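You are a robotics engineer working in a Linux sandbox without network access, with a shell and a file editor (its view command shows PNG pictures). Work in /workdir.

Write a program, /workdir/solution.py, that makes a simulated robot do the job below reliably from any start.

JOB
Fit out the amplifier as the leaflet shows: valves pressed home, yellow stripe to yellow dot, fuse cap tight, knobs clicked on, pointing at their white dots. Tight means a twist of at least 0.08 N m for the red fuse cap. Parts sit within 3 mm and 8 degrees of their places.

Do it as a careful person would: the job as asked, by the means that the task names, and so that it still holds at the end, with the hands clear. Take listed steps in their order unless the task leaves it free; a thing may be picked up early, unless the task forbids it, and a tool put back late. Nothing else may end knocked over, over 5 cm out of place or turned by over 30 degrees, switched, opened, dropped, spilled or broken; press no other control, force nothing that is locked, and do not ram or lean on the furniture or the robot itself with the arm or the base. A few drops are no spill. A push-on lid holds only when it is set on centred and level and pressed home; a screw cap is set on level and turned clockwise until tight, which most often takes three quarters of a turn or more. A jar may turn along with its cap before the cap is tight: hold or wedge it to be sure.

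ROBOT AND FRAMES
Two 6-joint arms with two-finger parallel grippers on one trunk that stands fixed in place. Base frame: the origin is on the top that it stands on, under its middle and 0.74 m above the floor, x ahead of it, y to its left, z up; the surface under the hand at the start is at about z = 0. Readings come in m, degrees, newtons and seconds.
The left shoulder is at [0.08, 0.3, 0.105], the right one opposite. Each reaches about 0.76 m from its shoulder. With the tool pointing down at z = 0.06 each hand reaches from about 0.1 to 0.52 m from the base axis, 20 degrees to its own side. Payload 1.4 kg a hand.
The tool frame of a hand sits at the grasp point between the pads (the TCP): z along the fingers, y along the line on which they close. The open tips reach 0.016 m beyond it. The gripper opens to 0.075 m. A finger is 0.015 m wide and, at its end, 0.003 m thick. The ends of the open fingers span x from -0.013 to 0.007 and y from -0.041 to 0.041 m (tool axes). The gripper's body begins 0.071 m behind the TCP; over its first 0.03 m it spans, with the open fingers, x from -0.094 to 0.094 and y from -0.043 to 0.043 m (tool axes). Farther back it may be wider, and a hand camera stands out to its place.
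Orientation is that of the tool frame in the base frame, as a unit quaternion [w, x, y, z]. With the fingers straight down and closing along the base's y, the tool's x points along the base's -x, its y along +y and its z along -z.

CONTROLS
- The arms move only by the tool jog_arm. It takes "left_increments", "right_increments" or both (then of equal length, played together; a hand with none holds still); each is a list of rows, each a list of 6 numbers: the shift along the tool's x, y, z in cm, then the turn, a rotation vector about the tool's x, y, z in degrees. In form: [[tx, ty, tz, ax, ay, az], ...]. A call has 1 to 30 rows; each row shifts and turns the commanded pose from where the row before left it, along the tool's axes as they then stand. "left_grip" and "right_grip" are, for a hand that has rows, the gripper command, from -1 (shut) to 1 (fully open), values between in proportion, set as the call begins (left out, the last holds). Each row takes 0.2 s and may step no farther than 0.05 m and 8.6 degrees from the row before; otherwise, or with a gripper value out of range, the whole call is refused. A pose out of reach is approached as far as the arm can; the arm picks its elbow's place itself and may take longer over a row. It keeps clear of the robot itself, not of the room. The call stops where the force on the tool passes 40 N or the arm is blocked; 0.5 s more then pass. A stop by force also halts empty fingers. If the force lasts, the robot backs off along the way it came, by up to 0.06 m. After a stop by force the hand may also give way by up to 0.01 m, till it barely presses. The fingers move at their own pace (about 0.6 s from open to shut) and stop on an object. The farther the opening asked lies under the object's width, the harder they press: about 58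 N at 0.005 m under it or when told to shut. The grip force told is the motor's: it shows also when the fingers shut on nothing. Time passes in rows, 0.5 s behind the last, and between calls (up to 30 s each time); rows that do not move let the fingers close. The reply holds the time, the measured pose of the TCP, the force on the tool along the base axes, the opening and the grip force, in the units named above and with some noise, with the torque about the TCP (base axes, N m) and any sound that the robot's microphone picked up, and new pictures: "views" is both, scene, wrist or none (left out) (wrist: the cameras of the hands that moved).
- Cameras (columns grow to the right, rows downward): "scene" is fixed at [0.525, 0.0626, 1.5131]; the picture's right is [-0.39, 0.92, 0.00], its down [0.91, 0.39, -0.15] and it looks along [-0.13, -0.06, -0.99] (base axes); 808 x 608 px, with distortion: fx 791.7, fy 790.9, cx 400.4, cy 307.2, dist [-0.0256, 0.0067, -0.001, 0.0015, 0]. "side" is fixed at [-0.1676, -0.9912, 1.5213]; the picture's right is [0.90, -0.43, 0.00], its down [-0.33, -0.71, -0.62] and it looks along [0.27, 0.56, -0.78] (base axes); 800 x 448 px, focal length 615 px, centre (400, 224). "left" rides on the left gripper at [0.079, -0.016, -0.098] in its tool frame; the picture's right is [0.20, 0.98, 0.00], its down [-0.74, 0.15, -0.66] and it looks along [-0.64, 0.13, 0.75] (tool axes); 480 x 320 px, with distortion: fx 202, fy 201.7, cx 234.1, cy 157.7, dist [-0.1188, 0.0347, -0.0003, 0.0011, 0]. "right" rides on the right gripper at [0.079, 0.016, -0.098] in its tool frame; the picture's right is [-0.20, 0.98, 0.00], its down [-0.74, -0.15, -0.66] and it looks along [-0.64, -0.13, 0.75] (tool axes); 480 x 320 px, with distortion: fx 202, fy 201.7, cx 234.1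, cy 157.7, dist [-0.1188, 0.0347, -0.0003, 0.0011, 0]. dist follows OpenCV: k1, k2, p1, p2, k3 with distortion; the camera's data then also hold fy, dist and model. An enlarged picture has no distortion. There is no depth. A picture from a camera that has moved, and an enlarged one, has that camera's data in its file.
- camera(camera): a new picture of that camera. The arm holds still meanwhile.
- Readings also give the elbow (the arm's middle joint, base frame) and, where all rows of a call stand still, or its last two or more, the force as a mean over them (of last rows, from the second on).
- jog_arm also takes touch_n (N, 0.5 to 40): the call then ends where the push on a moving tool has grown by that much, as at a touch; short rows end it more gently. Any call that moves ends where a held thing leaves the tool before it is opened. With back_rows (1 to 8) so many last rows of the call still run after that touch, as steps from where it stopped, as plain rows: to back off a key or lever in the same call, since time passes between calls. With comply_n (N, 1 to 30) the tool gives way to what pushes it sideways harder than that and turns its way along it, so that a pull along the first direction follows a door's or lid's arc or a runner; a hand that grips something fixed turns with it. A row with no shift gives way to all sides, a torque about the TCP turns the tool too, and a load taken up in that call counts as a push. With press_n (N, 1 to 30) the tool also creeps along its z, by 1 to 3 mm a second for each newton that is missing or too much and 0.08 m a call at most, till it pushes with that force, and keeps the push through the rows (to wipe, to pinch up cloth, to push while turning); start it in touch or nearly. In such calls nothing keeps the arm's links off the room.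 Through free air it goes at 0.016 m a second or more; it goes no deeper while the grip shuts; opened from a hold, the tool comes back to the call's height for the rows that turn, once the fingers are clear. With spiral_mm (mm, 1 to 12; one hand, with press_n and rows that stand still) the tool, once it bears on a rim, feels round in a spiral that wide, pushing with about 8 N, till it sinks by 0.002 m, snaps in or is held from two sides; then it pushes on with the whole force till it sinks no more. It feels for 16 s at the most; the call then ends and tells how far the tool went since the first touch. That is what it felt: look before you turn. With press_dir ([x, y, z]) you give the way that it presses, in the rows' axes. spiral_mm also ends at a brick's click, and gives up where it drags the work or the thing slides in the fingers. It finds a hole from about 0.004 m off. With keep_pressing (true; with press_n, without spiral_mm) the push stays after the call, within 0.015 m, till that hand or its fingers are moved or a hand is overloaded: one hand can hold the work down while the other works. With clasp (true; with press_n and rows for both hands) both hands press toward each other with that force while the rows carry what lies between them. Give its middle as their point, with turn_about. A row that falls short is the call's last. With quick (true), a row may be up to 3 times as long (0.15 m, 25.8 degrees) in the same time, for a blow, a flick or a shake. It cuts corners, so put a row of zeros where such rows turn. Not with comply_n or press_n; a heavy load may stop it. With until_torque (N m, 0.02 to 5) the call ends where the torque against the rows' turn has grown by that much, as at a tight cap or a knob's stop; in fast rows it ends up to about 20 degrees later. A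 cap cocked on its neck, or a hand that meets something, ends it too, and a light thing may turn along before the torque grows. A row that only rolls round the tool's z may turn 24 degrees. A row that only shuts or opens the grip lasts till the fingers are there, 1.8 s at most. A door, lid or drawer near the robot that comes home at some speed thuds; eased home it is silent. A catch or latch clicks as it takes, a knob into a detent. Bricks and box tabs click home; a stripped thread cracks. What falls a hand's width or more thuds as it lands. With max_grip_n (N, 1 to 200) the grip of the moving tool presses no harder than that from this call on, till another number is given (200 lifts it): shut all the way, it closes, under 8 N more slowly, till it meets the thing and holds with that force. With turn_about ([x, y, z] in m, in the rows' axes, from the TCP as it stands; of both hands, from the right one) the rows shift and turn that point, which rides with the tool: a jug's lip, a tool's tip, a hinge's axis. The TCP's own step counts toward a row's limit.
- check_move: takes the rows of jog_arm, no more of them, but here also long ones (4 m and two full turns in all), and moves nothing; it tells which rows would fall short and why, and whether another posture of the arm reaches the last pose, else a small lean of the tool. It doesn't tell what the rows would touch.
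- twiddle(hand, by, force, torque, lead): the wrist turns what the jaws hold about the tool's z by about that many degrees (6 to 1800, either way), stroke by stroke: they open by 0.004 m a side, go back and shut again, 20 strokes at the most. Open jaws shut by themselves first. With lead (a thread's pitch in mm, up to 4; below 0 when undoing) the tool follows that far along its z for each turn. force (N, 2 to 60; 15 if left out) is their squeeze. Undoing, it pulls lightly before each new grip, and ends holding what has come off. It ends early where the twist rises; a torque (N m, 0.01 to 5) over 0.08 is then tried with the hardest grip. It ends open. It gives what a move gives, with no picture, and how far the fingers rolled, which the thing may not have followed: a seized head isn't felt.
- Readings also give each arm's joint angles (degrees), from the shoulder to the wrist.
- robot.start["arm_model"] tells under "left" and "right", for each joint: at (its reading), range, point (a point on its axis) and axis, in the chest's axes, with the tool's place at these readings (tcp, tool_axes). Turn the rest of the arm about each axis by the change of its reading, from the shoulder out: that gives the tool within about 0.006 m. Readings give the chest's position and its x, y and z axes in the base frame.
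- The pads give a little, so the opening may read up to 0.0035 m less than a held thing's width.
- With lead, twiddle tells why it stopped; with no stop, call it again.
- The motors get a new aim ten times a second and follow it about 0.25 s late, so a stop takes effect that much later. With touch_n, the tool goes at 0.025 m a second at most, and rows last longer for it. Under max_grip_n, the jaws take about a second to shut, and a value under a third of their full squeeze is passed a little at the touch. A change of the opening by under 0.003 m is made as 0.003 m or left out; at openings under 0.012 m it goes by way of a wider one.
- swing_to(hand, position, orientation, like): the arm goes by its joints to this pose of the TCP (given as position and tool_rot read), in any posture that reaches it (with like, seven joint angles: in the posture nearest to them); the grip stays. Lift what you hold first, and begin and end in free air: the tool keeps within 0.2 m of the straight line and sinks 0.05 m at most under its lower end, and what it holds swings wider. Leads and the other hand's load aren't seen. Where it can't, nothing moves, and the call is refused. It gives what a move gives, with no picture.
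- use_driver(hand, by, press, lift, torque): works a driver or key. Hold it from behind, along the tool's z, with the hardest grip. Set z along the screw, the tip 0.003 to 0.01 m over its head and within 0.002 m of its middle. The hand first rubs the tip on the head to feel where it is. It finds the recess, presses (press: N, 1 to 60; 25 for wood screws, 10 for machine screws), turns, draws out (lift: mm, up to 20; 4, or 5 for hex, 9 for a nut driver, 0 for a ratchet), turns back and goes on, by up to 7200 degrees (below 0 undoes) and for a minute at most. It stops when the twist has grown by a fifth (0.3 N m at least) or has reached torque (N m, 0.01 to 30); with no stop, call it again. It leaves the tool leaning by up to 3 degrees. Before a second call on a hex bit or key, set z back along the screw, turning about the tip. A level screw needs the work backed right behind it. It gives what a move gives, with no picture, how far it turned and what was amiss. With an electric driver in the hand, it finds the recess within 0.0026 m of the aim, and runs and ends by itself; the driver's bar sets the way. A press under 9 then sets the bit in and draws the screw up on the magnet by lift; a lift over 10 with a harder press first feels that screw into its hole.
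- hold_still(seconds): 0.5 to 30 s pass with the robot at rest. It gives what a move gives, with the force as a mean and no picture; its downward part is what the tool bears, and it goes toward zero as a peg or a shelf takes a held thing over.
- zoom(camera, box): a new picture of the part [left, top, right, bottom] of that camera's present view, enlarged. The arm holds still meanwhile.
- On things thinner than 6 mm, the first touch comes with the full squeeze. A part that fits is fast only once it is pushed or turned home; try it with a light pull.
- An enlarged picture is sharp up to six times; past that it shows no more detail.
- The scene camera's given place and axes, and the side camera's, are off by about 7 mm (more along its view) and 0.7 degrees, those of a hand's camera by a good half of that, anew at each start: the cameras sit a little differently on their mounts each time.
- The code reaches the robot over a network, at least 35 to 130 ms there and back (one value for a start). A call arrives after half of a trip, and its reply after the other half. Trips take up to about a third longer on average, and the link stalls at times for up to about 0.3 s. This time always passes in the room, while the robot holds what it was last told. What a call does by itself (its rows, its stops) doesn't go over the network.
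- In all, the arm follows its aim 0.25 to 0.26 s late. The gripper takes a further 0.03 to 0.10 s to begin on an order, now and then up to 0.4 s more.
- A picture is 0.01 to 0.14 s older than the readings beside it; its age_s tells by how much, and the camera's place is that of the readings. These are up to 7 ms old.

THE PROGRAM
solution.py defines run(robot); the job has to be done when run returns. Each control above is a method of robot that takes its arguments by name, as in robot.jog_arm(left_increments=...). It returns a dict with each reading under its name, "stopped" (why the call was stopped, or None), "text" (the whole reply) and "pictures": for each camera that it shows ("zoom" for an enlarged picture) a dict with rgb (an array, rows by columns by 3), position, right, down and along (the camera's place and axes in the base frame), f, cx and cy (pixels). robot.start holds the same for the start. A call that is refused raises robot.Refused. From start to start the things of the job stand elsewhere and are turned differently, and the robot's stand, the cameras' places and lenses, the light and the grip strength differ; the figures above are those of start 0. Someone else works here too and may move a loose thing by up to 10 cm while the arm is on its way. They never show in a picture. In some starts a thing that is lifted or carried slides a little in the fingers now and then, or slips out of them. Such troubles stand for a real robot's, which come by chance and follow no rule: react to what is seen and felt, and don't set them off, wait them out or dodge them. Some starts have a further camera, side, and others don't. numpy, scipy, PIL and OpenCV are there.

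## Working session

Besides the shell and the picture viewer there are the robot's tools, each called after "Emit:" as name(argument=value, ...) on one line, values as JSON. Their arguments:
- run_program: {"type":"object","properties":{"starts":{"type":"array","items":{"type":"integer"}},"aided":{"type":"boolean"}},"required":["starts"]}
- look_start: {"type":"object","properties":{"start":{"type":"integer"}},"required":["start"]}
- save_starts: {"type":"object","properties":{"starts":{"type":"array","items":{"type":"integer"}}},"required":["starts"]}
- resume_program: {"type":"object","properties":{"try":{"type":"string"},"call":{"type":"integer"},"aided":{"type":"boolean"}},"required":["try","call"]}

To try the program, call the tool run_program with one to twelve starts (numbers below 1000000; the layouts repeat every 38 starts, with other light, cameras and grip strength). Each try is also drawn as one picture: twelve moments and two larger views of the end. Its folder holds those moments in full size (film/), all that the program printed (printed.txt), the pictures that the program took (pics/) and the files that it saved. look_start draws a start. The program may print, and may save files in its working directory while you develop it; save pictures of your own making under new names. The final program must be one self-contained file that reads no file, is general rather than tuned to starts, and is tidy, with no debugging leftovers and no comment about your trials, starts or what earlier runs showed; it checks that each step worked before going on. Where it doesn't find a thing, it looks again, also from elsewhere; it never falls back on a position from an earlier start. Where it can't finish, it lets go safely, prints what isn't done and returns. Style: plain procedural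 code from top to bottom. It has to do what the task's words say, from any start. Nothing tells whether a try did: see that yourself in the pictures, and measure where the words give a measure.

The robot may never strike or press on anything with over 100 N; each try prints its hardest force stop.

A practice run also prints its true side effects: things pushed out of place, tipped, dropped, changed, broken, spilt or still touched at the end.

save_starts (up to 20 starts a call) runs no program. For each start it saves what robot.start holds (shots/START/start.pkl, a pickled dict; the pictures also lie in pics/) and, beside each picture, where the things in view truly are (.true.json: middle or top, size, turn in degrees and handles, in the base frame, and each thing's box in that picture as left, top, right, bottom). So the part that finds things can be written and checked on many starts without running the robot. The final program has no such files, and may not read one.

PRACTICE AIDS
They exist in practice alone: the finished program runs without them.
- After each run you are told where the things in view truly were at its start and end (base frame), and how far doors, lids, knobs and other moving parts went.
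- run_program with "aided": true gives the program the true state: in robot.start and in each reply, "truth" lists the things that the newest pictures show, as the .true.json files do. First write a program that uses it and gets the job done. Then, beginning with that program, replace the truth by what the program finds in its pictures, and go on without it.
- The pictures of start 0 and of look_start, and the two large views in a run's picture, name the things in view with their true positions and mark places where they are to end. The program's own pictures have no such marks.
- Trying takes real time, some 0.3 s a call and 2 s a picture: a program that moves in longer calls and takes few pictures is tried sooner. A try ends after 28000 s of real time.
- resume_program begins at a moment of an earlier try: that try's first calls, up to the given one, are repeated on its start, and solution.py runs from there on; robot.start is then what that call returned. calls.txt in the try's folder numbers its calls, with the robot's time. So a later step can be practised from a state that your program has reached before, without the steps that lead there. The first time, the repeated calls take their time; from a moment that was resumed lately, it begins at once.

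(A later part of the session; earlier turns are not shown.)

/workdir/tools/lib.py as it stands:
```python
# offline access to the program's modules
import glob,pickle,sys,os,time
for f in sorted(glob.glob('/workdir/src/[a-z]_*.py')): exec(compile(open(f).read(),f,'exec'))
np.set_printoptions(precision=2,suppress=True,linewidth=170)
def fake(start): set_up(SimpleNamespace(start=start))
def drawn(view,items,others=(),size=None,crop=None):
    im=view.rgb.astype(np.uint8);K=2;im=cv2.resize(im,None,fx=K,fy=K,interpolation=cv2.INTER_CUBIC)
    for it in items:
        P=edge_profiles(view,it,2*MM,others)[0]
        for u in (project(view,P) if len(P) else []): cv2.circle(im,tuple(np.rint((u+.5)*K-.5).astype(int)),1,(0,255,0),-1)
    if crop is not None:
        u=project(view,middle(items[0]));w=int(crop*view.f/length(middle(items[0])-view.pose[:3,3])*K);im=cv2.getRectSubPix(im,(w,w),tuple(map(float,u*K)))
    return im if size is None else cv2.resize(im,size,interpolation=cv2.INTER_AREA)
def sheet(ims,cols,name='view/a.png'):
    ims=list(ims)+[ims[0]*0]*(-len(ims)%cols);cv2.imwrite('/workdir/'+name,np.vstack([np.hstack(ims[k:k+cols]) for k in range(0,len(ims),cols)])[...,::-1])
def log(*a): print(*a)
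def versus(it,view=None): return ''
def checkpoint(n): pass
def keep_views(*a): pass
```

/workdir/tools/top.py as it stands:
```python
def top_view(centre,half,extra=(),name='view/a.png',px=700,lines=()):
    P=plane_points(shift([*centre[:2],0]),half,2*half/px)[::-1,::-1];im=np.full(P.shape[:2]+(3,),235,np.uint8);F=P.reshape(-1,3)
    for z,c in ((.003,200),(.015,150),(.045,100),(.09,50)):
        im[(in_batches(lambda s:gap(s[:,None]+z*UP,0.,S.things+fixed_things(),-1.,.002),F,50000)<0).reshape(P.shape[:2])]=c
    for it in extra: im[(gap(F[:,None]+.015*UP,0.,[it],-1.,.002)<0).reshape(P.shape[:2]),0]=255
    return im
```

```bash
cd /workdir; cat src/f_finding.py
```

```text
# ---------------------------------------------------------------- finding things

# Ranges of log brightness, log red over green and log green over blue, against the table's grey.
COLOURS = {
    "dull": ((-9, 0.1), (-0.25, 0.42), (-0.25, 0.42)),
    "red": ((-9, 9), (0.75, 9), (-0.3, 0.5)),
    "brown": ((-1.8, -0.2), (0.37, 0.85), (0.2, 0.85)),
    "wood": ((-1.3, 0.4), (0.12, 0.5), (0.2, 0.7)),
    "cream": ((-0.9, 9), (0.0, 0.2), (0.05, 0.27)),
    "plain": ((-9, 9), (-0.2, 0.16), (-0.2, 0.14)),
}
# Coloured stretches of each part in mm: from and to which height, radius, and by which radius the colour has ended.
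PATCHES = {
    "tall": [("black", 2, 19.5, 15.7, 21), ("glassy", 26, 86, 14, 23)],
    "short": [("red", 2, 19.5, 15.7, 21), ("glassy", 26, 54, 13, 22)],
    "fat": [("brown", 2, 19.5, 15.7, 21), ("glassy", 26, 96, 15, 30)],
    "can": [("spot", 79, 79, 4.5, 12)],
    "knob": [("cream", 3, 16, 12, 18)],
    "cap": [("red", 3, 23, 12.5, 19)],
}
STOCK = {"large block": 1, "small block": 1, "tall": 4, "fat": 1, "short": 2, "can": 2, "fuse": 1, "cap": 1, "knob": 3}
WORK_AREA = lattice(np.arange(0, 0.72, 0.003), np.arange(-0.78, 0.78, 0.003), [0])
TILES = lattice(np.arange(0.1, 0.75, 0.2), np.arange(-0.6, 0.65, 0.2), [0])
LEANS = {"tall": (92, 25), "short": (97, 30), "fat": (98, 83, 25)}
BORES = {"knob": (3.5, 8), "cap": (7, 10.5)}  # the radii in mm of the hole underneath and of the face round it


def table_grey(view, logs):
    """The table's colour in a picture of log colours: the commonest among the near greys."""
    table = sample(view, WORK_AREA[::23], logs)
    table = table[np.isfinite(table[:, 0])]
    table = table if len(table) > 30 else logs[::6, ::6].reshape(-1, 3)
    table = table[np.ptp(table, axis=1) <= max(0.4, np.percentile(np.ptp(table, axis=1), 10))]
    grey = np.median(table[table.mean(1) >= np.percentile(table.mean(1), 30)], 0)
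    for width in (0.1, 0.06, 0.04):
        off = table - grey
        grey += np.average(off, 0, np.exp(-(np.ptp(off, axis=1) / width) ** 2 - (off.mean(1) / 0.3) ** 2) + 1e-12)
    return grey


def colour_maps(view):
    """How much each pixel of a view has each colour, from 0 to 255."""
    logs = np.log(cv2.GaussianBlur(np.float32(view.rgb), (0, 0), 0.6) + 12)
    red, green, blue = cv2.split(logs - table_grey(view, logs))
    light = (red + green + blue) / 3
    maps = dict.fromkeys(COLOURS, 1.0)
    for colour, ranges in COLOURS.items():
        for tint, (low, high), soft in zip((light, red - green, green - blue), ranges, (0.3, 0.06, 0.05)):
            maps[colour] *= np.clip(np.minimum(tint - low, high - tint) / soft + 0.5, 0, 1)
    width = max(3 * MM * view.f / view.pose[2, 3] * -view.pose[2, 2], 1.2)
    grain = cv2.GaussianBlur(np.abs(light - cv2.GaussianBlur(light, (0, 0), width)), (0, 0), width)
    raised = cv2.morphologyEx(light, cv2.MORPH_TOPHAT, np.ones((int(6 * width) * 2 + 1,) * 2))
    dull, plain = maps.pop("dull"), maps.pop("plain")
    maps.update(glassy=np.clip(grain / 0.1 - 0.2, 0, 1) * dull, black=np.clip(-light / 0.9 - 0.25, 0, 1) * dull,
                spot=np.clip((cv2.GaussianBlur(light, (0, 0), 3 * width) - light) / 0.15 - 0.3, 0, 1),
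                table=plain * ((raised < 0.2) | (light < 0.1)))
    maps = {colour: np.uint8(255 * image) for colour, image in maps.items()}
    for base in ("black", "brown", "red"):  # closed over the stripe and over highlights
        maps[base] = cv2.morphologyEx(maps[base], cv2.MORPH_CLOSE, np.ones((int(width) * 2 + 3,) * 2))
    return maps


def coloured(view, colour, points):
    """How much a view has a colour at these points, from 0 to 1; NaN outside the picture."""
    view.colours = view.colours or colour_maps(view)
    return sample(view, points, view.colours[colour]) / 255


def share(view, colour, points):
    """The share of each set of points (..., m, 3) that falls on a colour."""
    return np.nan_to_num(coloured(view, colour, points)).mean(-1)


def rings(radius, heights, count=12):
    angles, z = lattice(np.arange(count) * 2 * np.pi / count, heights).T
    return np.c_[radius * np.cos(angles), radius * np.sin(angles), z] * MM


def probes(kind, pose):
    """For each colour of a thing, points in its frame that show it and points round about that do not."""
    if kind in HOLES:
        half, along = SOLIDS[kind][0][1], (-0.8, -0.4, 0, 0.4, 0.8)
        edge = np.vstack([lattice(along, (-1, 1), [0]), lattice((-1, 1), along, [0])])
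        return [("wood", edge * (half - 5 * MM) + BLOCK_TOP * UP, edge * (half + 8 * MM) + BLOCK_TOP * UP)]
    found = []
    for colour, bottom, top, radius, beyond in PATCHES[kind]:
        level = rings(1, [0]) / MM @ pose[:3, :3]
        outside = (level * beyond + np.outer((top + bottom) / 2 + (top - bottom) * 0.3 * level[:, 2], UP)) * MM
        inside = rings(0.7 * radius, np.linspace(bottom + 1, top - 1, 3 + int((top - bottom) / 20)), 6)
        found.append((colour, inside, outside[np.abs(level[:, 2]) < 0.8]))
    return found


def contrast(view, kind, poses):
    """How well the colours of a thing stand out at each of some poses that lean alike, up to 1."""
    scores = [share(view, colour, carry(poses, inside)) * (1 - 0.8 * share(view, colour, carry(poses, outside)))
              for colour, inside, outside in probes(kind, poses[0])]
    return np.prod(scores, 0) ** (1 / len(scores))


def resting(kind, tilt):
    """The pose of a thing that rests at a tilt on the plane z = 0, its middle over the origin."""
    if not tilt:
        return np.eye(4)
    pose = turn(1, tilt) @ shift(-HEIGHT[kind] / 2 * UP)
    profile = np.array([(radius, 0, z) for z0, r0, z1, r1, _ in SIDES[kind] for z, radius in ((z0, r0), (z1, r1))]
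                       + [(radius, 0, z) for z, radius, _ in RIMS[kind]]) * MM
    return lifted(pose, -carry(pose, profile)[:, 2].min())


def ground(points):
    """Height of the table, a block or the chassis under each point."""
    heights = np.zeros(len(points))
    for item in S.things:
        if item.kind == "chassis" or item.kind in HOLES:
            over = (np.abs(carry(inverse(item.pose), points)[:, :2]) < SOLIDS[item.kind][0][1][:2]).all(1)
            heights[over] = PLATE if item is S.chassis else BLOCK_TOP
    return heights


def guesses(view, kind, tilt, places):
    """Poses at a tilt at which a picture's colours suggest a thing, the best first."""
    rest, block, things = resting(kind, tilt), kind in HOLES, solid_things() + fixed_things()
    colour, inside, _ = probes(kind, rest)[0]
    key = carry(rest, inside.mean(0))
    steep = 0 < tilt < 60 * DEG
    spots = places + np.outer(0 if block or steep else ground(places), UP)
    radii = (SOLIDS[kind][0][1][:2].min() / MM - 6, 110) if block else (3, 30)  # on the thing, and round it
    probe = key[2] * UP + rings(radii[0], [0], 5)
    spots = spots[in_batches(lambda some: share(view, colour, some[:, None] + probe), spots, 10000) > 0.4]
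    spots = spots[in_sight(view, spots + key[2] * UP, things)]
    inner, outer = (spots[:, None] + key[2] * UP + rings(radius, [0]) for radius in radii)
    merit = share(view, colour, inner) * (1 - share(view, colour, outer)) ** 0.5
    spots = spots[np.argsort(-merit)[:min((merit > 0.3).sum(), 3000)]]
    angles = np.arange(0, 180, 4) if block else np.arange(0, 360, 9) if tilt else np.zeros(1)
    turned = turn(2, angles * DEG) @ shift(-key * [1, 1, 0]) @ rest
    poses = (np.float32(shift(spots)) @ np.float32(turned[:, None])).reshape(-1, 4, 4)
    scores = in_batches(lambda some: contrast(view, kind, some), poses) if len(poses) else np.zeros(0)
    poses, kept = poses[np.argsort(-scores)[:min((scores > 0.25).sum(), 20000)]], []
    depth = overlap(kind, poses, things)
    poses = poses[(depth < 8 * MM) & ((depth > -9 * MM) | (not steep))]  # a steep valve leans on something
    while len(poses) and len(kept) < (6 if block else 4 + STOCK[kind] * (10 if tilt > 1 else 3)):
        kept.append(from_vector(to_vector(poses[0])))
        ends = carry(inverse(poses[0]) @ poses, np.outer([0, HEIGHT[kind]], UP))
        poses = poses[length((ends - ends[0]) * [1, 1, 0.7]).max(1) > (0.02 if block else 0.014)]
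    return kept


def oblongs(view, kind, spot):
    """Merits and poses round a spot at which a picture's edges suggest a part that lies on its side."""
    radius, half = SOLIDS[kind][0][2], HEIGHT[kind] / 2
    step, angles, merits = np.sqrt(radius * MM) / 2.5, np.arange(0, 180, 9) * DEG, []
    places, cells = plane_points(shift(spot), 0.1 + half, step), plane_points(np.eye(4), 1.3 * half, step)[..., :2]
    places[..., 2] = radius + ground(places.reshape(-1, 3)).reshape(places.shape[:2]) * (kind == "fuse")
    slope = np.stack(np.gradient(ndimage.gaussian_filter(np.log(sample(view, places).mean(-1) + 25), 0.8)), -1)
    for axes in turn(2, angles)[:, :2, :2]:
        strength = np.nan_to_num(np.abs(slope @ axes))
        strength = np.maximum(strength - 0.7 * strength[..., ::-1], 0)
        strength = np.float32(strength / (strength + 0.04))
        edges = [(0, (end * half, 0), (1.5 * step, 0.8 * radius)) for end in (-1, 1)]
        edges += [(1, centre, (0.3 * half, step)) for centre in lattice((-0.7 * half, 0.7 * half), (-radius, radius))]
        strips = [(way, (np.abs(cells @ axes - centre) < size).all(-1)) for way, centre, size in edges]
        backing = [cv2.filter2D(strength[..., way], -1, strip / strip.sum()) + 0.1 for way, strip in strips]
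        merits.append(np.prod(backing, 0))
    merits = np.array(merits) ** (1 / 6)
    k, i, j = np.nonzero((merits == ndimage.maximum_filter(merits, (5, 7, 7), mode="wrap")) & (merits > 0.4))
    poses = shift(places[i, j] - radius * UP) @ turn(2, angles[k]) @ resting(kind, np.pi / 2)
    return [(merit, pose) for merit, pose, place in zip(merits[k, i, j], poses, places[i, j])
            if np.abs(place - spot)[:2].max() < 0.102 and overlap(kind, pose, solid_things() + fixed_things()) < 2 * MM]


def solid_things(*spared):
    spared = [getattr(item, "stands_for", item) for item in spared]
    return [item for item in S.things if item.kind != "clutter" and not any(item is other for other in spared)]


def tipped(pose):
    return abs(pose[2, 2]) < np.cos(10 * DEG)


def refit(item, views, spread, height=0.0):
    """Fit a resting thing to pictures; returns how well its edges and its colour agree with them.

    It keeps its height and lean unless a doubt of the `height` is given.
    """
    axis, lies = item.pose[:3, 2], tipped(item.pose)
    frame = shift(middle(item)) @ turn(2, np.arctan2(axis[1], axis[0]))
    swivel = spread / 0.1 if item.kind in HOLES else 2 * spread / HEIGHT[item.kind] * lies
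    tipping = (1.5 * DEG if item.home else 0.75 * swivel * (height > 0)) * (item.kind in VALVES)
    doubt = np.maximum([spread * (1 + lies), spread, height, tipping * (lean(item.pose) < 1), tipping, swivel], 1e-6)
    item.pose, edges = fit_outline(item, views, frame, doubt, solid_things(item))
    return edges * np.clip(0.6 + 0.7 * colour_match(item, views), 0, 1)


def settle(item, views, spread, height):
    """Refit a thing from several starts round about and keep the best."""
    steps = np.vstack([np.zeros(3), rings(3 * spread / MM, [0], 6)])
    trials = [stand_in(item, pose=shift(step) @ item.pose) for step in steps]
    scores = [refit(trial, views, spread, height) for trial in trials]
    item.pose = trials[np.argmax(scores)].pose
    return refit(item, views, 1.5 * MM, height)


def slack(item):
    """The doubt of a loose thing's height: none if it stands, some if it lies and may lean on something."""
    return 1.2 * MM * tipped(item.pose)


def colour_match(item, views):
    """The share of a thing's visible face that has its main colour."""
    if item.kind == "fuse" or (item.kind == "can" and lean(item.pose) > 1):
        return 1.0
    colour, points, _ = probes(item.kind, item.pose)[0]
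    inward = points
    if item.kind not in HOLES:
        _, bottom, top, radius, _ = PATCHES[item.kind][0]
        points, inward = (rings(radius + extra, np.linspace(bottom, top, 5), 24) for extra in (0.5, -0.8))
    points, inward, others = carry(item.pose, points), carry(item.pose, inward), solid_things(item)
    values = np.concatenate([coloured(view, colour, inward)[facing(view, points, item) & in_sight(view, points, others)]
                             for view in views])
    return np.nansum(values) / (np.isfinite(values).sum() + 2)


def overlap(kind, poses, things):
    """How deep a thing at one or more poses reaches into any of these things."""
    heights = np.linspace(0.2, 0.8, 5) * HEIGHT[kind]
    radii = np.minimum(0.8 * SOLIDS[kind][0][2], 0.8 * np.minimum(heights, heights[::-1]))
    return -gap(carry(poses, np.outer(heights, UP)), radii, things, -1.0, 0.01)


def enlarged(views, spot):
    """An enlarged view round a spot: one of these, or a new one, which is added."""
    for view in views[1:]:
        if length(view.spot - spot) < MM:
            return view
    views.append(look(views[0].camera, around(spot, 0.17 if views[0].camera == "scene" else 0.12)))
    views[-1].spot = spot
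    return views[-1]


def closer(views, item):
    """An enlarged view that shows a thing well, if the first of these views shows it at all."""
    points = around(corners(item), 8 * MM)
    for view in views[1:]:
        if (np.abs(project(view, points) / view.size - 0.5) < 0.5).all():
            return view
    return enlarged(views, np.round(middle(item), 1)) if in_sight(views[0], points).any() else views[0]


def fallen(views, kind):
    """Poses in which a part other than a valve may lie on its side."""
    if kind in ("knob", "cap"):
        return [pose @ turn(2, angle) @ resting(kind, np.pi / 2)
                for pose in guesses(views[0], kind, 0, WORK_AREA) for angle in np.arange(0, 180, 30) * DEG]
    near = length(TILES - views[0].pose[:3, 3]) < (2 if views[0].camera == "scene" else 0.5)
    found = [entry for spot in TILES[near] if in_sight(views[0], spot + rings(70, [0])).mean() > 0.3
             for entry in oblongs(enlarged(views, spot), kind, spot)]
    poses = [pose for _, pose in sorted(found, key=lambda entry: -entry[0])[:20]]
    return poses + [reversed_pose(kind, pose) for pose in poses if kind == "can"]


def left_in_sockets(kind):
    """Poses in which a valve may have stayed behind in a socket, short of home."""
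    poses = [lifted(S.chassis.pose @ seat, height) for other, seat in seats() if other == kind
             for height in (3 * MM, 8 * MM)]
    return [pose for pose in poses if overlap(kind, pose, solid_things()) < 3 * MM]


def candidates(views, kind, odd):
    """Things of a kind that may be in these views; if asked also in `odd` poses, as after a fall."""
    if kind == "fuse":
        poses = [item.pose @ shift(FUSE_HOLE - 14 * MM * UP) for item in S.things if item.kind == "small block"]
    else:
        poses = [pose for tilt in LEANS.get(kind, [0]) if odd or not 0 < tilt < 60
                 for pose in guesses(views[0], kind, tilt * DEG, WORK_AREA[::2 if kind in HOLES else 1])]
    if kind == "small block":
        poses += [pose @ turn(2, np.pi) for pose in poses]
    if kind == "tall":  # dark all over, so that its ends are easily mistaken
        poses += [pose @ shift(0.078 * UP) @ turn(0, np.pi) for pose in poses if lean(pose) > 60 * DEG]
    if odd and kind in S.strayed:
        poses += left_in_sockets(kind) if kind in VALVES else fallen(views, kind)
    return [thing(kind, pose) for pose in poses]


def holes():
    return [item.pose @ shift(hole) for item in S.things if item.kind in HOLES for hole in HOLES[item.kind]]


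def best_valve(pose, views, spread):
    """The kind of valve that best explains the pictures at a pose, and its score."""
    trials = [thing(kind, pose) for kind in VALVES]
    scores = [refit(trial, views, spread) + 0.08 * (missing(trial.kind) > 0) for trial in trials]
    return trials[np.argmax(scores)], max(scores)


def find_in_holes(views, needed):
    """Add the valves that cover holes of the blocks."""
    found = []
    for hole in holes() if any(map(missing, VALVES)) else []:
        rim, view = carry(hole, rings(13, [0.5], 24)), closer(views, thing("short", hole))
        if share(view, "wood", rim) < 0.6:
            found.append(best_valve(hole, [view], 1.5 * MM))
    for item, score in sorted(found, key=lambda entry: -entry[1]):
        seen = in_sight(views[0], carry(item.pose, rings(13, [0.5], 24)), solid_things())
        if score > needed and overlap(item.kind, item.pose, solid_things()) < 3 * MM and seen.mean() > 0.3:
            item.score = score  # dev
            S.things.append(item)


def missing(kind):
    return max(STOCK[kind] - sum(item.kind == kind for item in S.things), 0)


def alike(item, other, distance):
    """Whether two things are of one kind and lie much the same."""
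    return (item.kind == other.kind and length(middle(other) - middle(item)) < distance
            and (item.kind in VALVES or abs(item.pose[:3, 2] @ other.pose[:3, 2]) > 0.9))


def find(views, kinds, needed, odd=False):
    """Add what these views show of the things that are missing."""
    found = []
    for kind in filter(missing, kinds):
        for item in candidates(views, kind, odd):
            view = closer(views, item)
            score = refit(item, [view], 3 * MM, slack(item))
            known = (any(best > score and alike(item, other, 4 * MM) for best, other in found)
                     or any(alike(item, other, 0.015) for other in S.ghosts))
            if score > 0.2 if kind in HOLES else score > 0.4 and not known:
                score = settle(item, [view], (1 if kind == "fuse" and tipped(item.pose) else 3) * MM, slack(item))
                found.append((score, item))
    for score, item in sorted(found, key=lambda entry: -entry[0]):
        score -= 0.15 * (item.kind == "can")  # much else looks a little like one
        others = [other for other in solid_things() if item.kind != "fuse" or other.kind not in HOLES]
        if score > needed and missing(item.kind) and overlap(item.kind, item.pose, others) < 3 * MM:
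            item.score = score  # dev
            S.things.append(item)


def reversed_pose(kind, pose):
    return pose @ shift(HEIGHT[kind] * UP) @ turn(0, np.pi)


def turn_right_way(item, views):
    """Turn a part end for end if its dark hole shows at the other end, or not at its own; returns whether it did."""
    inner, outer = BORES[item.kind]
    disc, signs = np.vstack([rings(inner * scale, [-0.3]) for scale in (0.3, 0.6, 0.9)]), 0.0
    for view in views:
        for pose, sign in ((item.pose, 1), (reversed_pose(item.kind, item.pose), -1)):
            hole, face = carry(pose, disc), carry(pose, rings(outer, [-0.3]))
            if (facing(view, hole, item) & in_sight(view, hole, solid_things(item))).mean() > 0.7:
                dark = (sample(view, hole).mean(1) < 0.75 * np.nanmedian(sample(view, face).mean(1))).mean()
                signs += sign * min(dark - 0.22, 0.22) * (pose[:3, 2] @ unit(view.pose[:3, 3] - hole[0])) ** 2
    item.signs = signs  # dev
    if signs < 0:
        item.pose, item.mark = reversed_pose(item.kind, item.pose), "unseen"
    return signs < 0


def map_clutter(view):
    """Map what stands on the table besides the job's own things."""
    origin = shift([0, -0.8, 0])
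    shape = np.rint(2 * SOLIDS["clutter"][0][1][:2] / CELL).astype(int)
    cells = carry(origin, lattice(np.arange(shape[0]), np.arange(shape[1]), [0]) * CELL)
    taken = np.all([coloured(view, "table", cells + z * UP) < 0.5 for z in (0.006, 0.018)], 0)
    known = solid_things() + fixed_things()
    for z in (0.002, 0.018):
        taken[taken] = in_batches(lambda some: (gap(toward_eye(view, some), 0.0, known, -1.0, 0.01) > 4 * MM)
                                  & in_sight(view, some), cells[taken] + z * UP)
    taken = ndimage.binary_closing(ndimage.binary_opening(taken.reshape(shape), np.ones((3, 3))), np.ones((19, 19)))
    distance = (ndimage.distance_transform_edt(~taken) - ndimage.distance_transform_edt(taken)) * CELL
    S.things = solid_things() + [thing("clutter", origin, map=distance)]


def stripe_profile(item, view, spins):
    """How yellow a valve's base is at each spin, and how squarely that side faces the camera."""
    poses = item.pose @ turn(2, spins)
    points = carry(poses, lattice([16.4], [0], np.linspace(2, 19, 8)) * MM)
    rays = unit(view.pose[:3, 3] - points.mean(1))
    square, across = (poses[:, :3, 0] * rays).sum(1), unit(np.cross(rays, item.pose[:3, 2]))
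    seen = in_sight(view, points.reshape(-1, 3), solid_things(item)).reshape(len(spins), -1) & (square > -0.05)[:, None]
    aside = (poses[:, :3, 0] * across).sum(1)[:, None, None]
    beyond = points + across[:, None] * (20 * np.sign(aside) - 16.4 * aside) * MM  # just past the base's edge
    red, green, blue = np.moveaxis(np.nan_to_num(sample(view, np.stack([points, beyond]))) + 10, -1, 0)
    beside = np.percentile(green[0][seen] if seen.any() else green[0], 25)
    yellow, behind = np.clip([np.log(green / beside) / 0.5, (red / blue - 1.1) / 0.2,
                              ((green - blue) / np.maximum(red - blue, 1) - 0.55) / 0.15], 0, 1).prod(0)
    yellow *= 1 - behind * (np.abs(aside[:, 0]) > 0.85)
    return (yellow * seen).sum(1) / np.maximum(seen.sum(1), 4), square


def pointer_profile(item, view, spins):
    """How plainly a dark line runs over a knob's top at each spin, and how squarely the top faces the camera."""
    line = lattice(np.arange(-3, 3.1, 0.25), np.linspace(2.5, 10, 8), [18.2])[:, [1, 0, 2]] * MM
    points = carry(item.pose @ turn(2, spins), line)
    seen = in_sight(view, points.reshape(-1, 3), solid_things(item)).reshape(len(spins), -1, 8)[:, 8:-8]
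    light = np.log(np.nan_to_num(sample(view, points)).mean(-1) + 15).reshape(len(spins), -1, 8)
    ridge = np.minimum(light[:, :-16], light[:, 16:]) - ndimage.uniform_filter1d(light, 7, axis=1)[:, 8:-8]
    square = item.pose[:3, 2] @ unit(view.pose[:3, 3] - middle(item)) - 0.25
    return (ridge * seen).mean(2).max(1), np.full(len(spins), square)


def measure_spin(item, view):
    """Turn a valve or knob about its axis so that its mark lies toward +x; False if the mark does not show."""
    spins = np.arange(0, 360, 1.5) * DEG
    profile, square = (pointer_profile if item.kind == "knob" else stripe_profile)(item, view, spins)
    profile = ndimage.gaussian_filter1d(profile, 1.5, mode="wrap")
    offsets = wrap(spins - spins[profile.argmax()])
    crest = np.maximum(profile - 0.5 * profile.max(), 1e-9) * (np.abs(offsets) < 25 * DEG)
    plain = np.average(square, weights=crest) > (0.28 if profile.max() > 0.9 else 0.35)
    item.profile = round(profile.max(), 2), round(np.average(square, weights=crest), 2), round(wrap(spins[profile.argmax()] + np.average(offsets, weights=crest)) / DEG)  # dev
    shows = profile.max() > (0.5 if item.kind == "knob" else 0.68)
    if shows and (plain or item.mark == "unseen"):
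        item.pose = item.pose @ turn(2, spins[profile.argmax()] + np.average(offsets, weights=crest))
        item.mark = "exact" if plain else "rough"
    return shows
```

```bash
cd /workdir; ls runs/052_start279 runs/052_start279/film; ls runs/052_start279/pics | grep -v json | wc -l;  ls runs/052_start279/pics | grep scene | grep png; ls shots/13 shots/13/pics; head -5 runs/052_start279/calls.txt; cat tools/zs.py
```

```text
runs/052_start279:
calls.txt
film
film.png
pics
printed.txt
solution.py

runs/052_start279/film:
00_0s.png
01_52s.png
02_104s.png
03_239s.png
04_368s.png
05_580s.png
06_800s.png
07_987s.png
08_1232s.png
09_1683s.png
10_2074s.png
11_2540s.png
307
000_scene.png
shots/13:
pics
start.pkl

shots/13/pics:
000_left.json
000_left.png
000_left.true.json
000_right.json
000_right.png
000_right.true.json
000_scene.json
000_scene.png
000_scene.true.json
000_side.json
000_side.png
000_side.true.json
1 5.8 s jog_arm
2 11.8 s jog_arm
3 11.9 s zoom
4 12.2 s zoom
5 18.2 s jog_arm
"""usage: zs.py RUN t0 t1 [cols] [width] -- contact sheet of the zoom pictures between two robot times"""
import sys
exec(open('/workdir/tools/lib.py').read())
import re
f='/workdir/runs/'+sys.argv[1];t0,t1=map(float,sys.argv[2:4]);cols=int(sys.argv[4]) if len(sys.argv)>4 else 4;w=int(sys.argv[5]) if len(sys.argv)>5 else 400
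calls=[l.split() for l in open(f+'/calls.txt') if l[0].isdigit()];zs=[(int(c[0]),float(c[1])) for c in calls if c[3]=='zoom']
pics=sorted(glob.glob(f+'/pics/*zoom*.png'),key=lambda p:int(re.findall(r'\d+',os.path.basename(p))[0]))
ims=[]
for z,p in zip(zs,pics):
    if t0<=z[1]<=t1:
        im=cv2.resize(cv2.imread(p)[...,::-1],(w,w*2//3),interpolation=cv2.INTER_AREA);cv2.putText(im,'%d %.0fs'%z,(4,18),0,.55,(255,255,0),2);ims.append(im);print(z,os.path.basename(p))
sheet(ims,cols)
```

View /workdir/runs/052_start279/film.png

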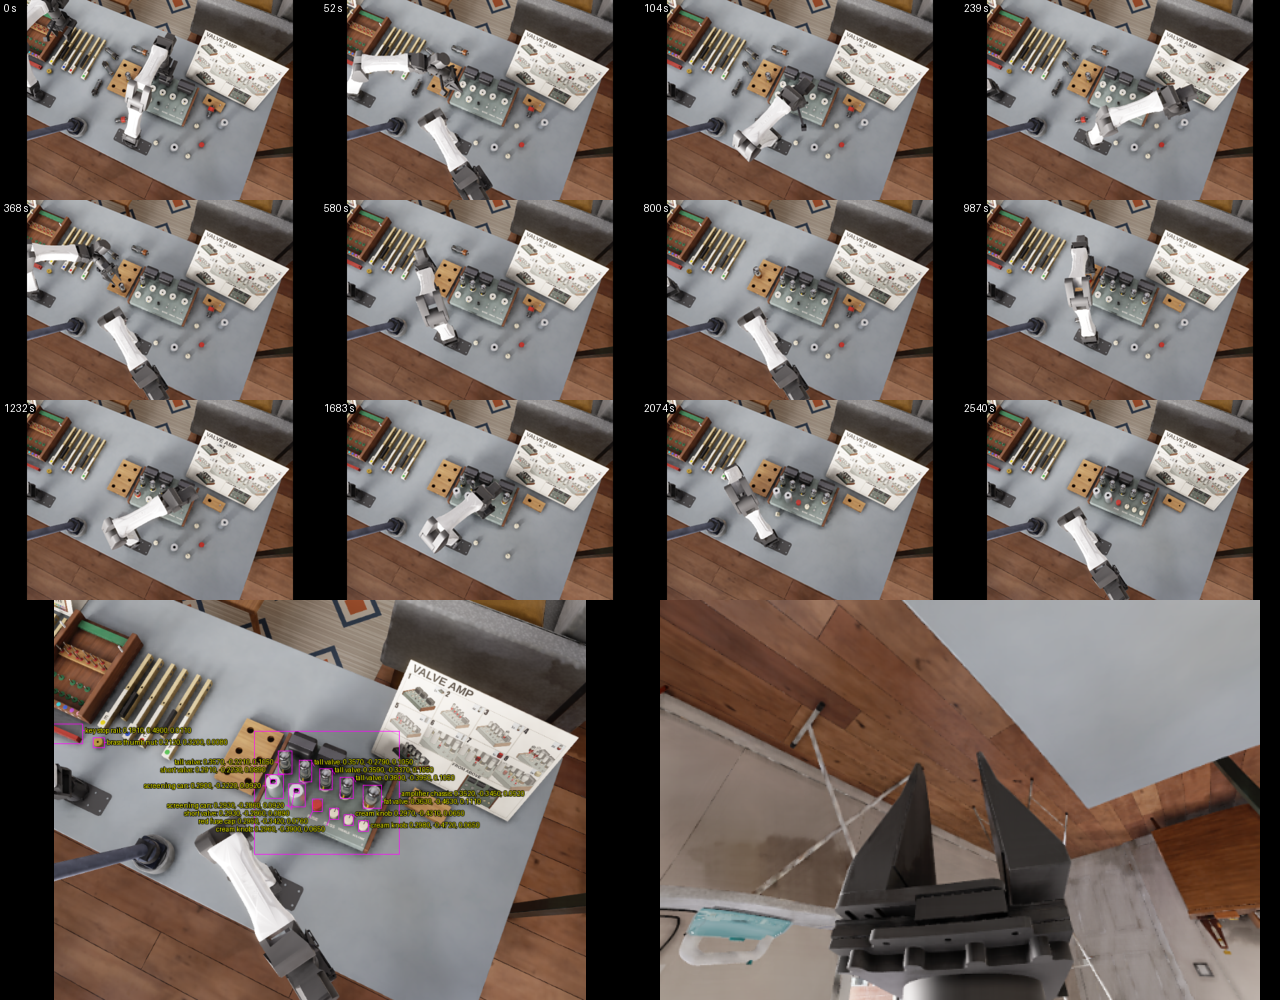

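```bash
cd /workdir; python3 - <<'E'
import json,glob,os,re
f='runs/052_start279'
calls=[l.split() for l in open(f+'/calls.txt') if l[0].isdigit()]
zs=[(int(c[0]),float(c[1])) for c in calls if c[3]=='zoom']
pics=sorted(glob.glob(f+'/pics/*zoom*.png'),key=lambda p:int(re.findall(r'\d+',os.path.basename(p))[0]))
print(len(zs),len(pics))
j=json.load(open(pics[0][:-4]+'.json'));print(j)
for z,p in zip(zs,pics):
    j=json.load(open(p[:-4]+'.json'))
    if j['position'][2]>1 and j['f']<1100: print(z,os.path.basename(p),j['f'])
E
tail -3 runs/052_start279/calls.txt; python3 -c "
import json
t=json.load(open('/workdir/shots/13/pics/000_scene.true.json'))
for x in (t if isinstance(t,list) else t.get('things',t)): print(x if not isinstance(t,dict) else (x))
" | cut -c1-230 | head -50
```

```text
303 303
{'position': [0.0138, -0.4794, 1.1936], 'right': [0.4286, -0.9035, 0.0], 'down': [-0.8682, -0.4118, -0.2767], 'along': [0.25, 0.1186, -0.961], 'f': 674.1, 'cx': 401.6, 'cy': 307.1, 'age_s': 0.015}
(3, 11.9) 005_zoom.png 674.1
(76, 121.5) 094_zoom.png 674.1
(140, 241.6) 168_zoom.png 674.1
(647, 1074.2) 702_zoom.png 674.1
(676, 1110.4) 732_zoom.png 674.1
(705, 1149.2) 761_zoom.png 674.1
(752, 1217.2) 809_zoom.png 674.1
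(760, 1225.7) 817_zoom.png 674.1
(1027, 1643.3) 1090_zoom.png 674.1
(1289, 2009.6) 1356_zoom.png 674.1
(1405, 2211.0) 1474_zoom.png 674.1
(1441, 2292.4) 1510_zoom.png 674.1
1560 2535.4 s jog_arm
1561 2535.4 s zoom
1562 2539.7 s jog_arm
{'name': 'amplifier chassis', 'centre': [0.352, -0.345, 0.052], 'size': [0.328, 0.224, 0.104], 'yaw': -88.0, 'tilt': 0, 'foot_top_z': [0.0, 0.104], 'box': [320, 230, 479, 347]}
{'name': 'screening can', 'centre': [0.121, -0.51, 0.04], 'size': [0.039, 0.037, 0.079], 'yaw': -93.0, 'tilt': 0, 'foot_top_z': [0.0, 0.079], 'box': [471, 378, 495, 401]}
{'name': 'screening can', 'centre': [0.342, -0.689, 0.04], 'size': [0.039, 0.037, 0.079], 'yaw': 47.0, 'tilt': 0, 'foot_top_z': [0.0, 0.079], 'box': [542, 272, 569, 299]}
{'name': 'cartridge fuse', 'centre': [0.434, -0.643, 0.02], 'size': [0.006, 0.006, 0.032], 'yaw': -95.0, 'tilt': 0, 'foot_top_z': [0.004, 0.036]}
{'name': 'tall valve', 'centre': [0.242, 0.016, 0.015], 'size': [0.032, 0.032, 0.104], 'yaw': 84.0, 'tilt': 92, 'foot_top_z': [-0.004, 0.035], 'box': [228, 324, 244, 371]}
{'name': 'tall valve', 'centre': [0.36, -0.131, 0.057], 'size': [0.032, 0.032, 0.104], 'yaw': -90.0, 'tilt': 0, 'foot_top_z': [0.005, 0.109], 'box': [289, 274, 310, 299]}
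{'name': 'tall valve', 'centre': [0.372, 0.019, 0.015], 'size': [0.032, 0.032, 0.104], 'yaw': -41.0, 'tilt': 92, 'foot_top_z': [-0.004, 0.035], 'box': [215, 277, 257, 306]}
{'name': 'tall valve', 'centre': [0.465, 0.04, 0.015], 'size': [0.032, 0.032, 0.104], 'yaw': 153.0, 'tilt': 92, 'foot_top_z': [-0.004, 0.035], 'box': [205, 242, 250, 263]}
{'name': 'fat valve', 'centre': [0.548, -0.104, 0.023], 'size': [0.044, 0.044, 0.115], 'yaw': 169.0, 'tilt': 98, 'foot_top_z': [-0.016, 0.062], 'box': [265, 205, 315, 225]}
{'name': 'short valve', 'centre': [0.138, -0.195, 0.016], 'size': [0.032, 0.032, 0.071], 'yaw': 180.0, 'tilt': 96, 'foot_top_z': [-0.006, 0.037], 'box': [317, 379, 347, 404]}
{'name': 'short valve', 'centre': [0.383, -0.61, 0.018], 'size': [0.032, 0.032, 0.071], 'yaw': 175.0, 'tilt': 100, 'foot_top_z': [-0.005, 0.04], 'box': [506, 257, 523, 288]}
{'name': 'red fuse cap', 'centre': [0.199, -0.634, 0.013], 'size': [0.025, 0.025, 0.026], 'yaw': 89.0, 'tilt': 0, 'foot_top_z': [0.0, 0.026], 'box': [528, 346, 542, 360]}
{'name': 'cream knob', 'centre': [0.28, -0.573, 0.009], 'size': [0.024, 0.024, 0.018], 'yaw': -63.0, 'tilt': 0, 'foot_top_z': [0.0, 0.018], 'box': [496, 313, 509, 325]}
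{'name': 'cream knob', 'centre': [0.106, -0.415, 0.009], 'size': [0.024, 0.024, 0.018], 'yaw': -143.0, 'tilt': 0, 'foot_top_z': [0.0, 0.018], 'box': [430, 395, 443, 407]}
{'name': 'cream knob', 'centre': [0.116, -0.593, 0.009], 'size': [0.024, 0.024, 0.018], 'yaw': -36.0, 'tilt': 0, 'foot_top_z': [0.0, 0.018], 'box': [513, 386, 525, 399]}
{'name': 'black key', 'centre': [0.416, 0.293, 0.017], 'size': [0.012, 0.219, 0.034], 'yaw': -90.0, 'tilt': 0, 'foot_top_z': [0.0, 0.034], 'box': [106, 232, 126, 327]}
```

```bash
cd /workdir; python3 - <<'E'
import cv2,numpy as np,glob
f='runs/052_start279/pics/'
names=['000_scene','005_zoom','094_zoom','168_zoom','702_zoom','732_zoom','761_zoom','809_zoom','817_zoom','1090_zoom','1356_zoom','1474_zoom','1510_zoom']
ims=[]
for n in names:
    im=cv2.imread(f+n+'.png');print(im.shape)
    s=im.shape[1]/808
    c=cv2.resize(im[int(200*s):int(420*s),0:int(140*s)],(224,352),interpolation=cv2.INTER_CUBIC);cv2.putText(c,n,(4,18),0,.55,(0,255,255),2);ims.append(c)
im=cv2.imread('runs/052_start279/film/11_2540s.png');print(im.shape)
s=im.shape[1]/808
ims.append(cv2.resize(im[int(200*s):int(420*s),0:int(140*s)],(224,352),interpolation=cv2.INTER_CUBIC))
cv2.imwrite('view/a.png',np.vstack([np.hstack(ims[:7]),np.hstack(ims[7:])]))
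E
python3 -c "
import json
for c in ('scene','side','left'):
  t=json.load(open('/workdir/shots/13/pics/000_%s.true.json'%c))
  for x in t:
    if 'rail' in x['name'] or 'nut' in x['name'] or 'key' in x['name'] and 'white' not in x['name'] and 'black' not in x['name']: print(c,x)
" | cut -c1-230 | head -50
```

```text
(608, 808, 3)
(609, 808, 3)
(609, 808, 3)
(609, 808, 3)
(609, 808, 3)
(609, 808, 3)
(609, 808, 3)
(609, 808, 3)
(609, 808, 3)
(609, 808, 3)
(609, 808, 3)
(609, 808, 3)
(609, 808, 3)
(400, 640, 3)Traceback (most recent call last):
  File "<string>", line 6, in <module>
    if 'rail' in x['name'] or 'nut' in x['name'] or 'key' in x['name'] and 'white' not in x['name'] and 'black' not in x['name']: print(c,x)
                 ~^^^^^^^^
TypeError: string indices must be integers, not 'str'
```

View /workdir/view/a.png

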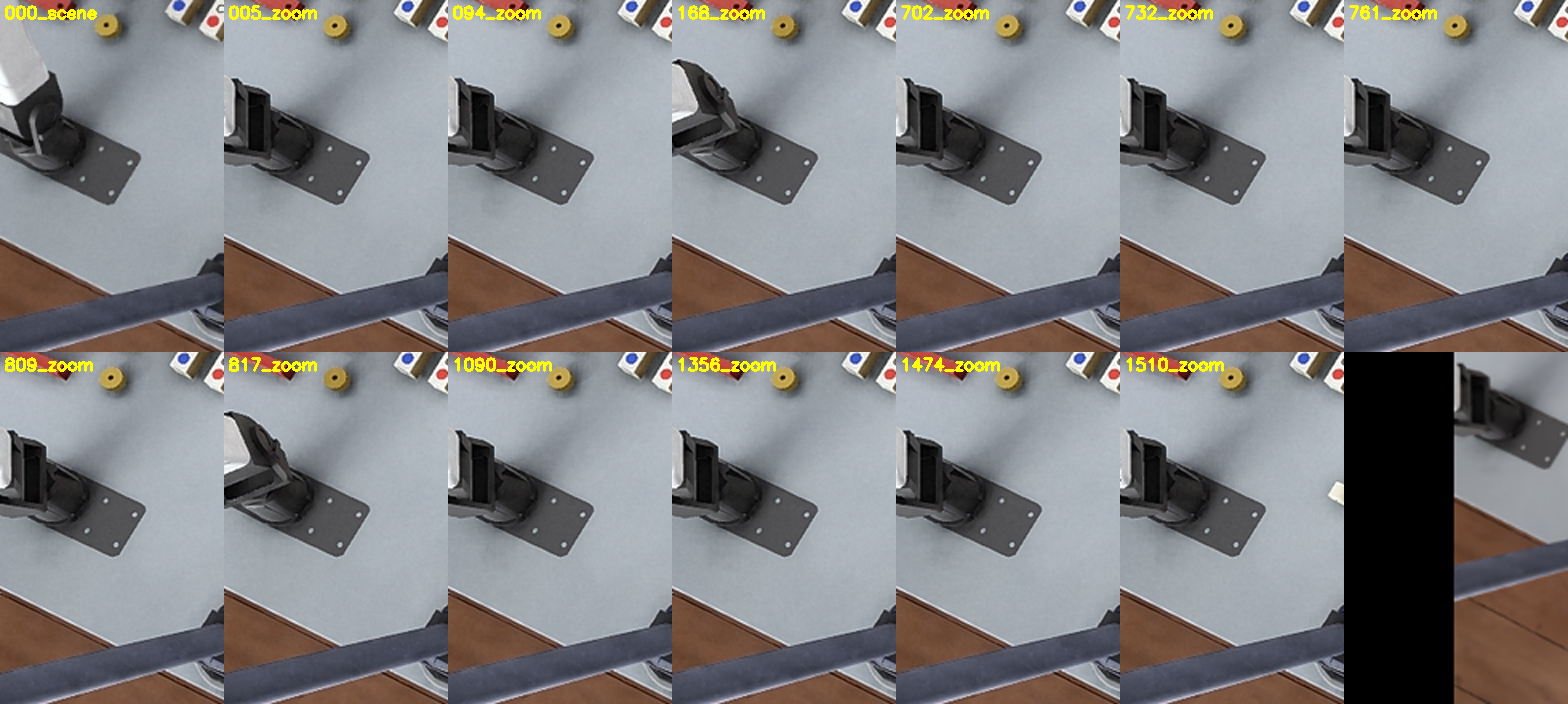

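```bash
cd /workdir; python3 - <<'E'
import cv2,numpy as np,glob
f='runs/052_start279/pics/'
names=['005_zoom','732_zoom','761_zoom','809_zoom','817_zoom','1510_zoom']
ims=[]
for n in names:
    im=cv2.imread(f+n+'.png')
    c=cv2.resize(im[100:260,0:140],(420,480),interpolation=cv2.INTER_CUBIC);cv2.putText(c,n,(4,18),0,.55,(0,255,255),2);ims.append(c)
cv2.imwrite('view/b.png',np.vstack([np.hstack(ims[:3]),np.hstack(ims[3:])]))
E
sed -n '700,756p' runs/052_start279/calls.txt | tr '\n' ';'; python3 tools/zs.py 052_start279 1145 1220 5 300
```

```text
700 1140.8 s jog_arm;701 1141.6 s jog_arm;702 1142.3 s jog_arm;703 1143.9 s jog_arm;704 1149.1 s jog_arm;705 1149.2 s zoom;706 1149.3 s zoom;707 1149.4 s zoom;708 1149.7 s zoom;709 1149.9 s zoom;710 1152.8 s jog_arm;711 1153.6 s swing_to;712 1153.7 s zoom;713 1156.1 s jog_arm;714 1156.2 s zoom;715 1158.1 s jog_arm;716 1158.1 s zoom;717 1162.5 s jog_arm;718 1166.1 s jog_arm;719 1166.9 s jog_arm;720 1167.0 s zoom;721 1169.2 s jog_arm;722 1170.0 s jog_arm;723 1170.8 s jog_arm;724 1171.8 s jog_arm;725 1172.7 s jog_arm;726 1173.4 s jog_arm;727 1174.2 s jog_arm;728 1175.0 s jog_arm;729 1175.8 s jog_arm;730 1176.7 s jog_arm;731 1177.7 s jog_arm;732 1178.5 s jog_arm;733 1179.2 s jog_arm;734 1180.0 s jog_arm;735 1180.8 s jog_arm;736 1182.2 s jog_arm;737 1183.6 s jog_arm;738 1185.4 s jog_arm;739 1187.0 s jog_arm;740 1188.2 s jog_arm;741 1189.2 s jog_arm;742 1190.1 s jog_arm;743 1191.1 s jog_arm;744 1196.1 s jog_arm;745 1203.0 s jog_arm;746 1205.2 s jog_arm;747 1205.3 s zoom;748 1206.7 s jog_arm;749 1206.8 s zoom;750 1214.4 s jog_arm;751 1217.2 s jog_arm;752 1217.2 s zoom;753 1217.3 s zoom;754 1217.5 s zoom;755 1217.7 s zoom;756 1218.1 s zoom;(705, 1149.2) 761_zoom.png
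(706, 1149.3) 762_zoom.png
(707, 1149.4) 763_zoom.png
(708, 1149.7) 764_zoom.png
(709, 1149.9) 765_zoom.png
(712, 1153.7) 768_zoom.png
(714, 1156.2) 770_zoom.png
(716, 1158.1) 772_zoom.png
(720, 1167.0) 776_zoom.png
(747, 1205.3) 804_zoom.png
(749, 1206.8) 806_zoom.png
(752, 1217.2) 809_zoom.png
(753, 1217.3) 810_zoom.png
(754, 1217.5) 811_zoom.png
(755, 1217.7) 812_zoom.png
(756, 1218.1) 813_zoom.png
```

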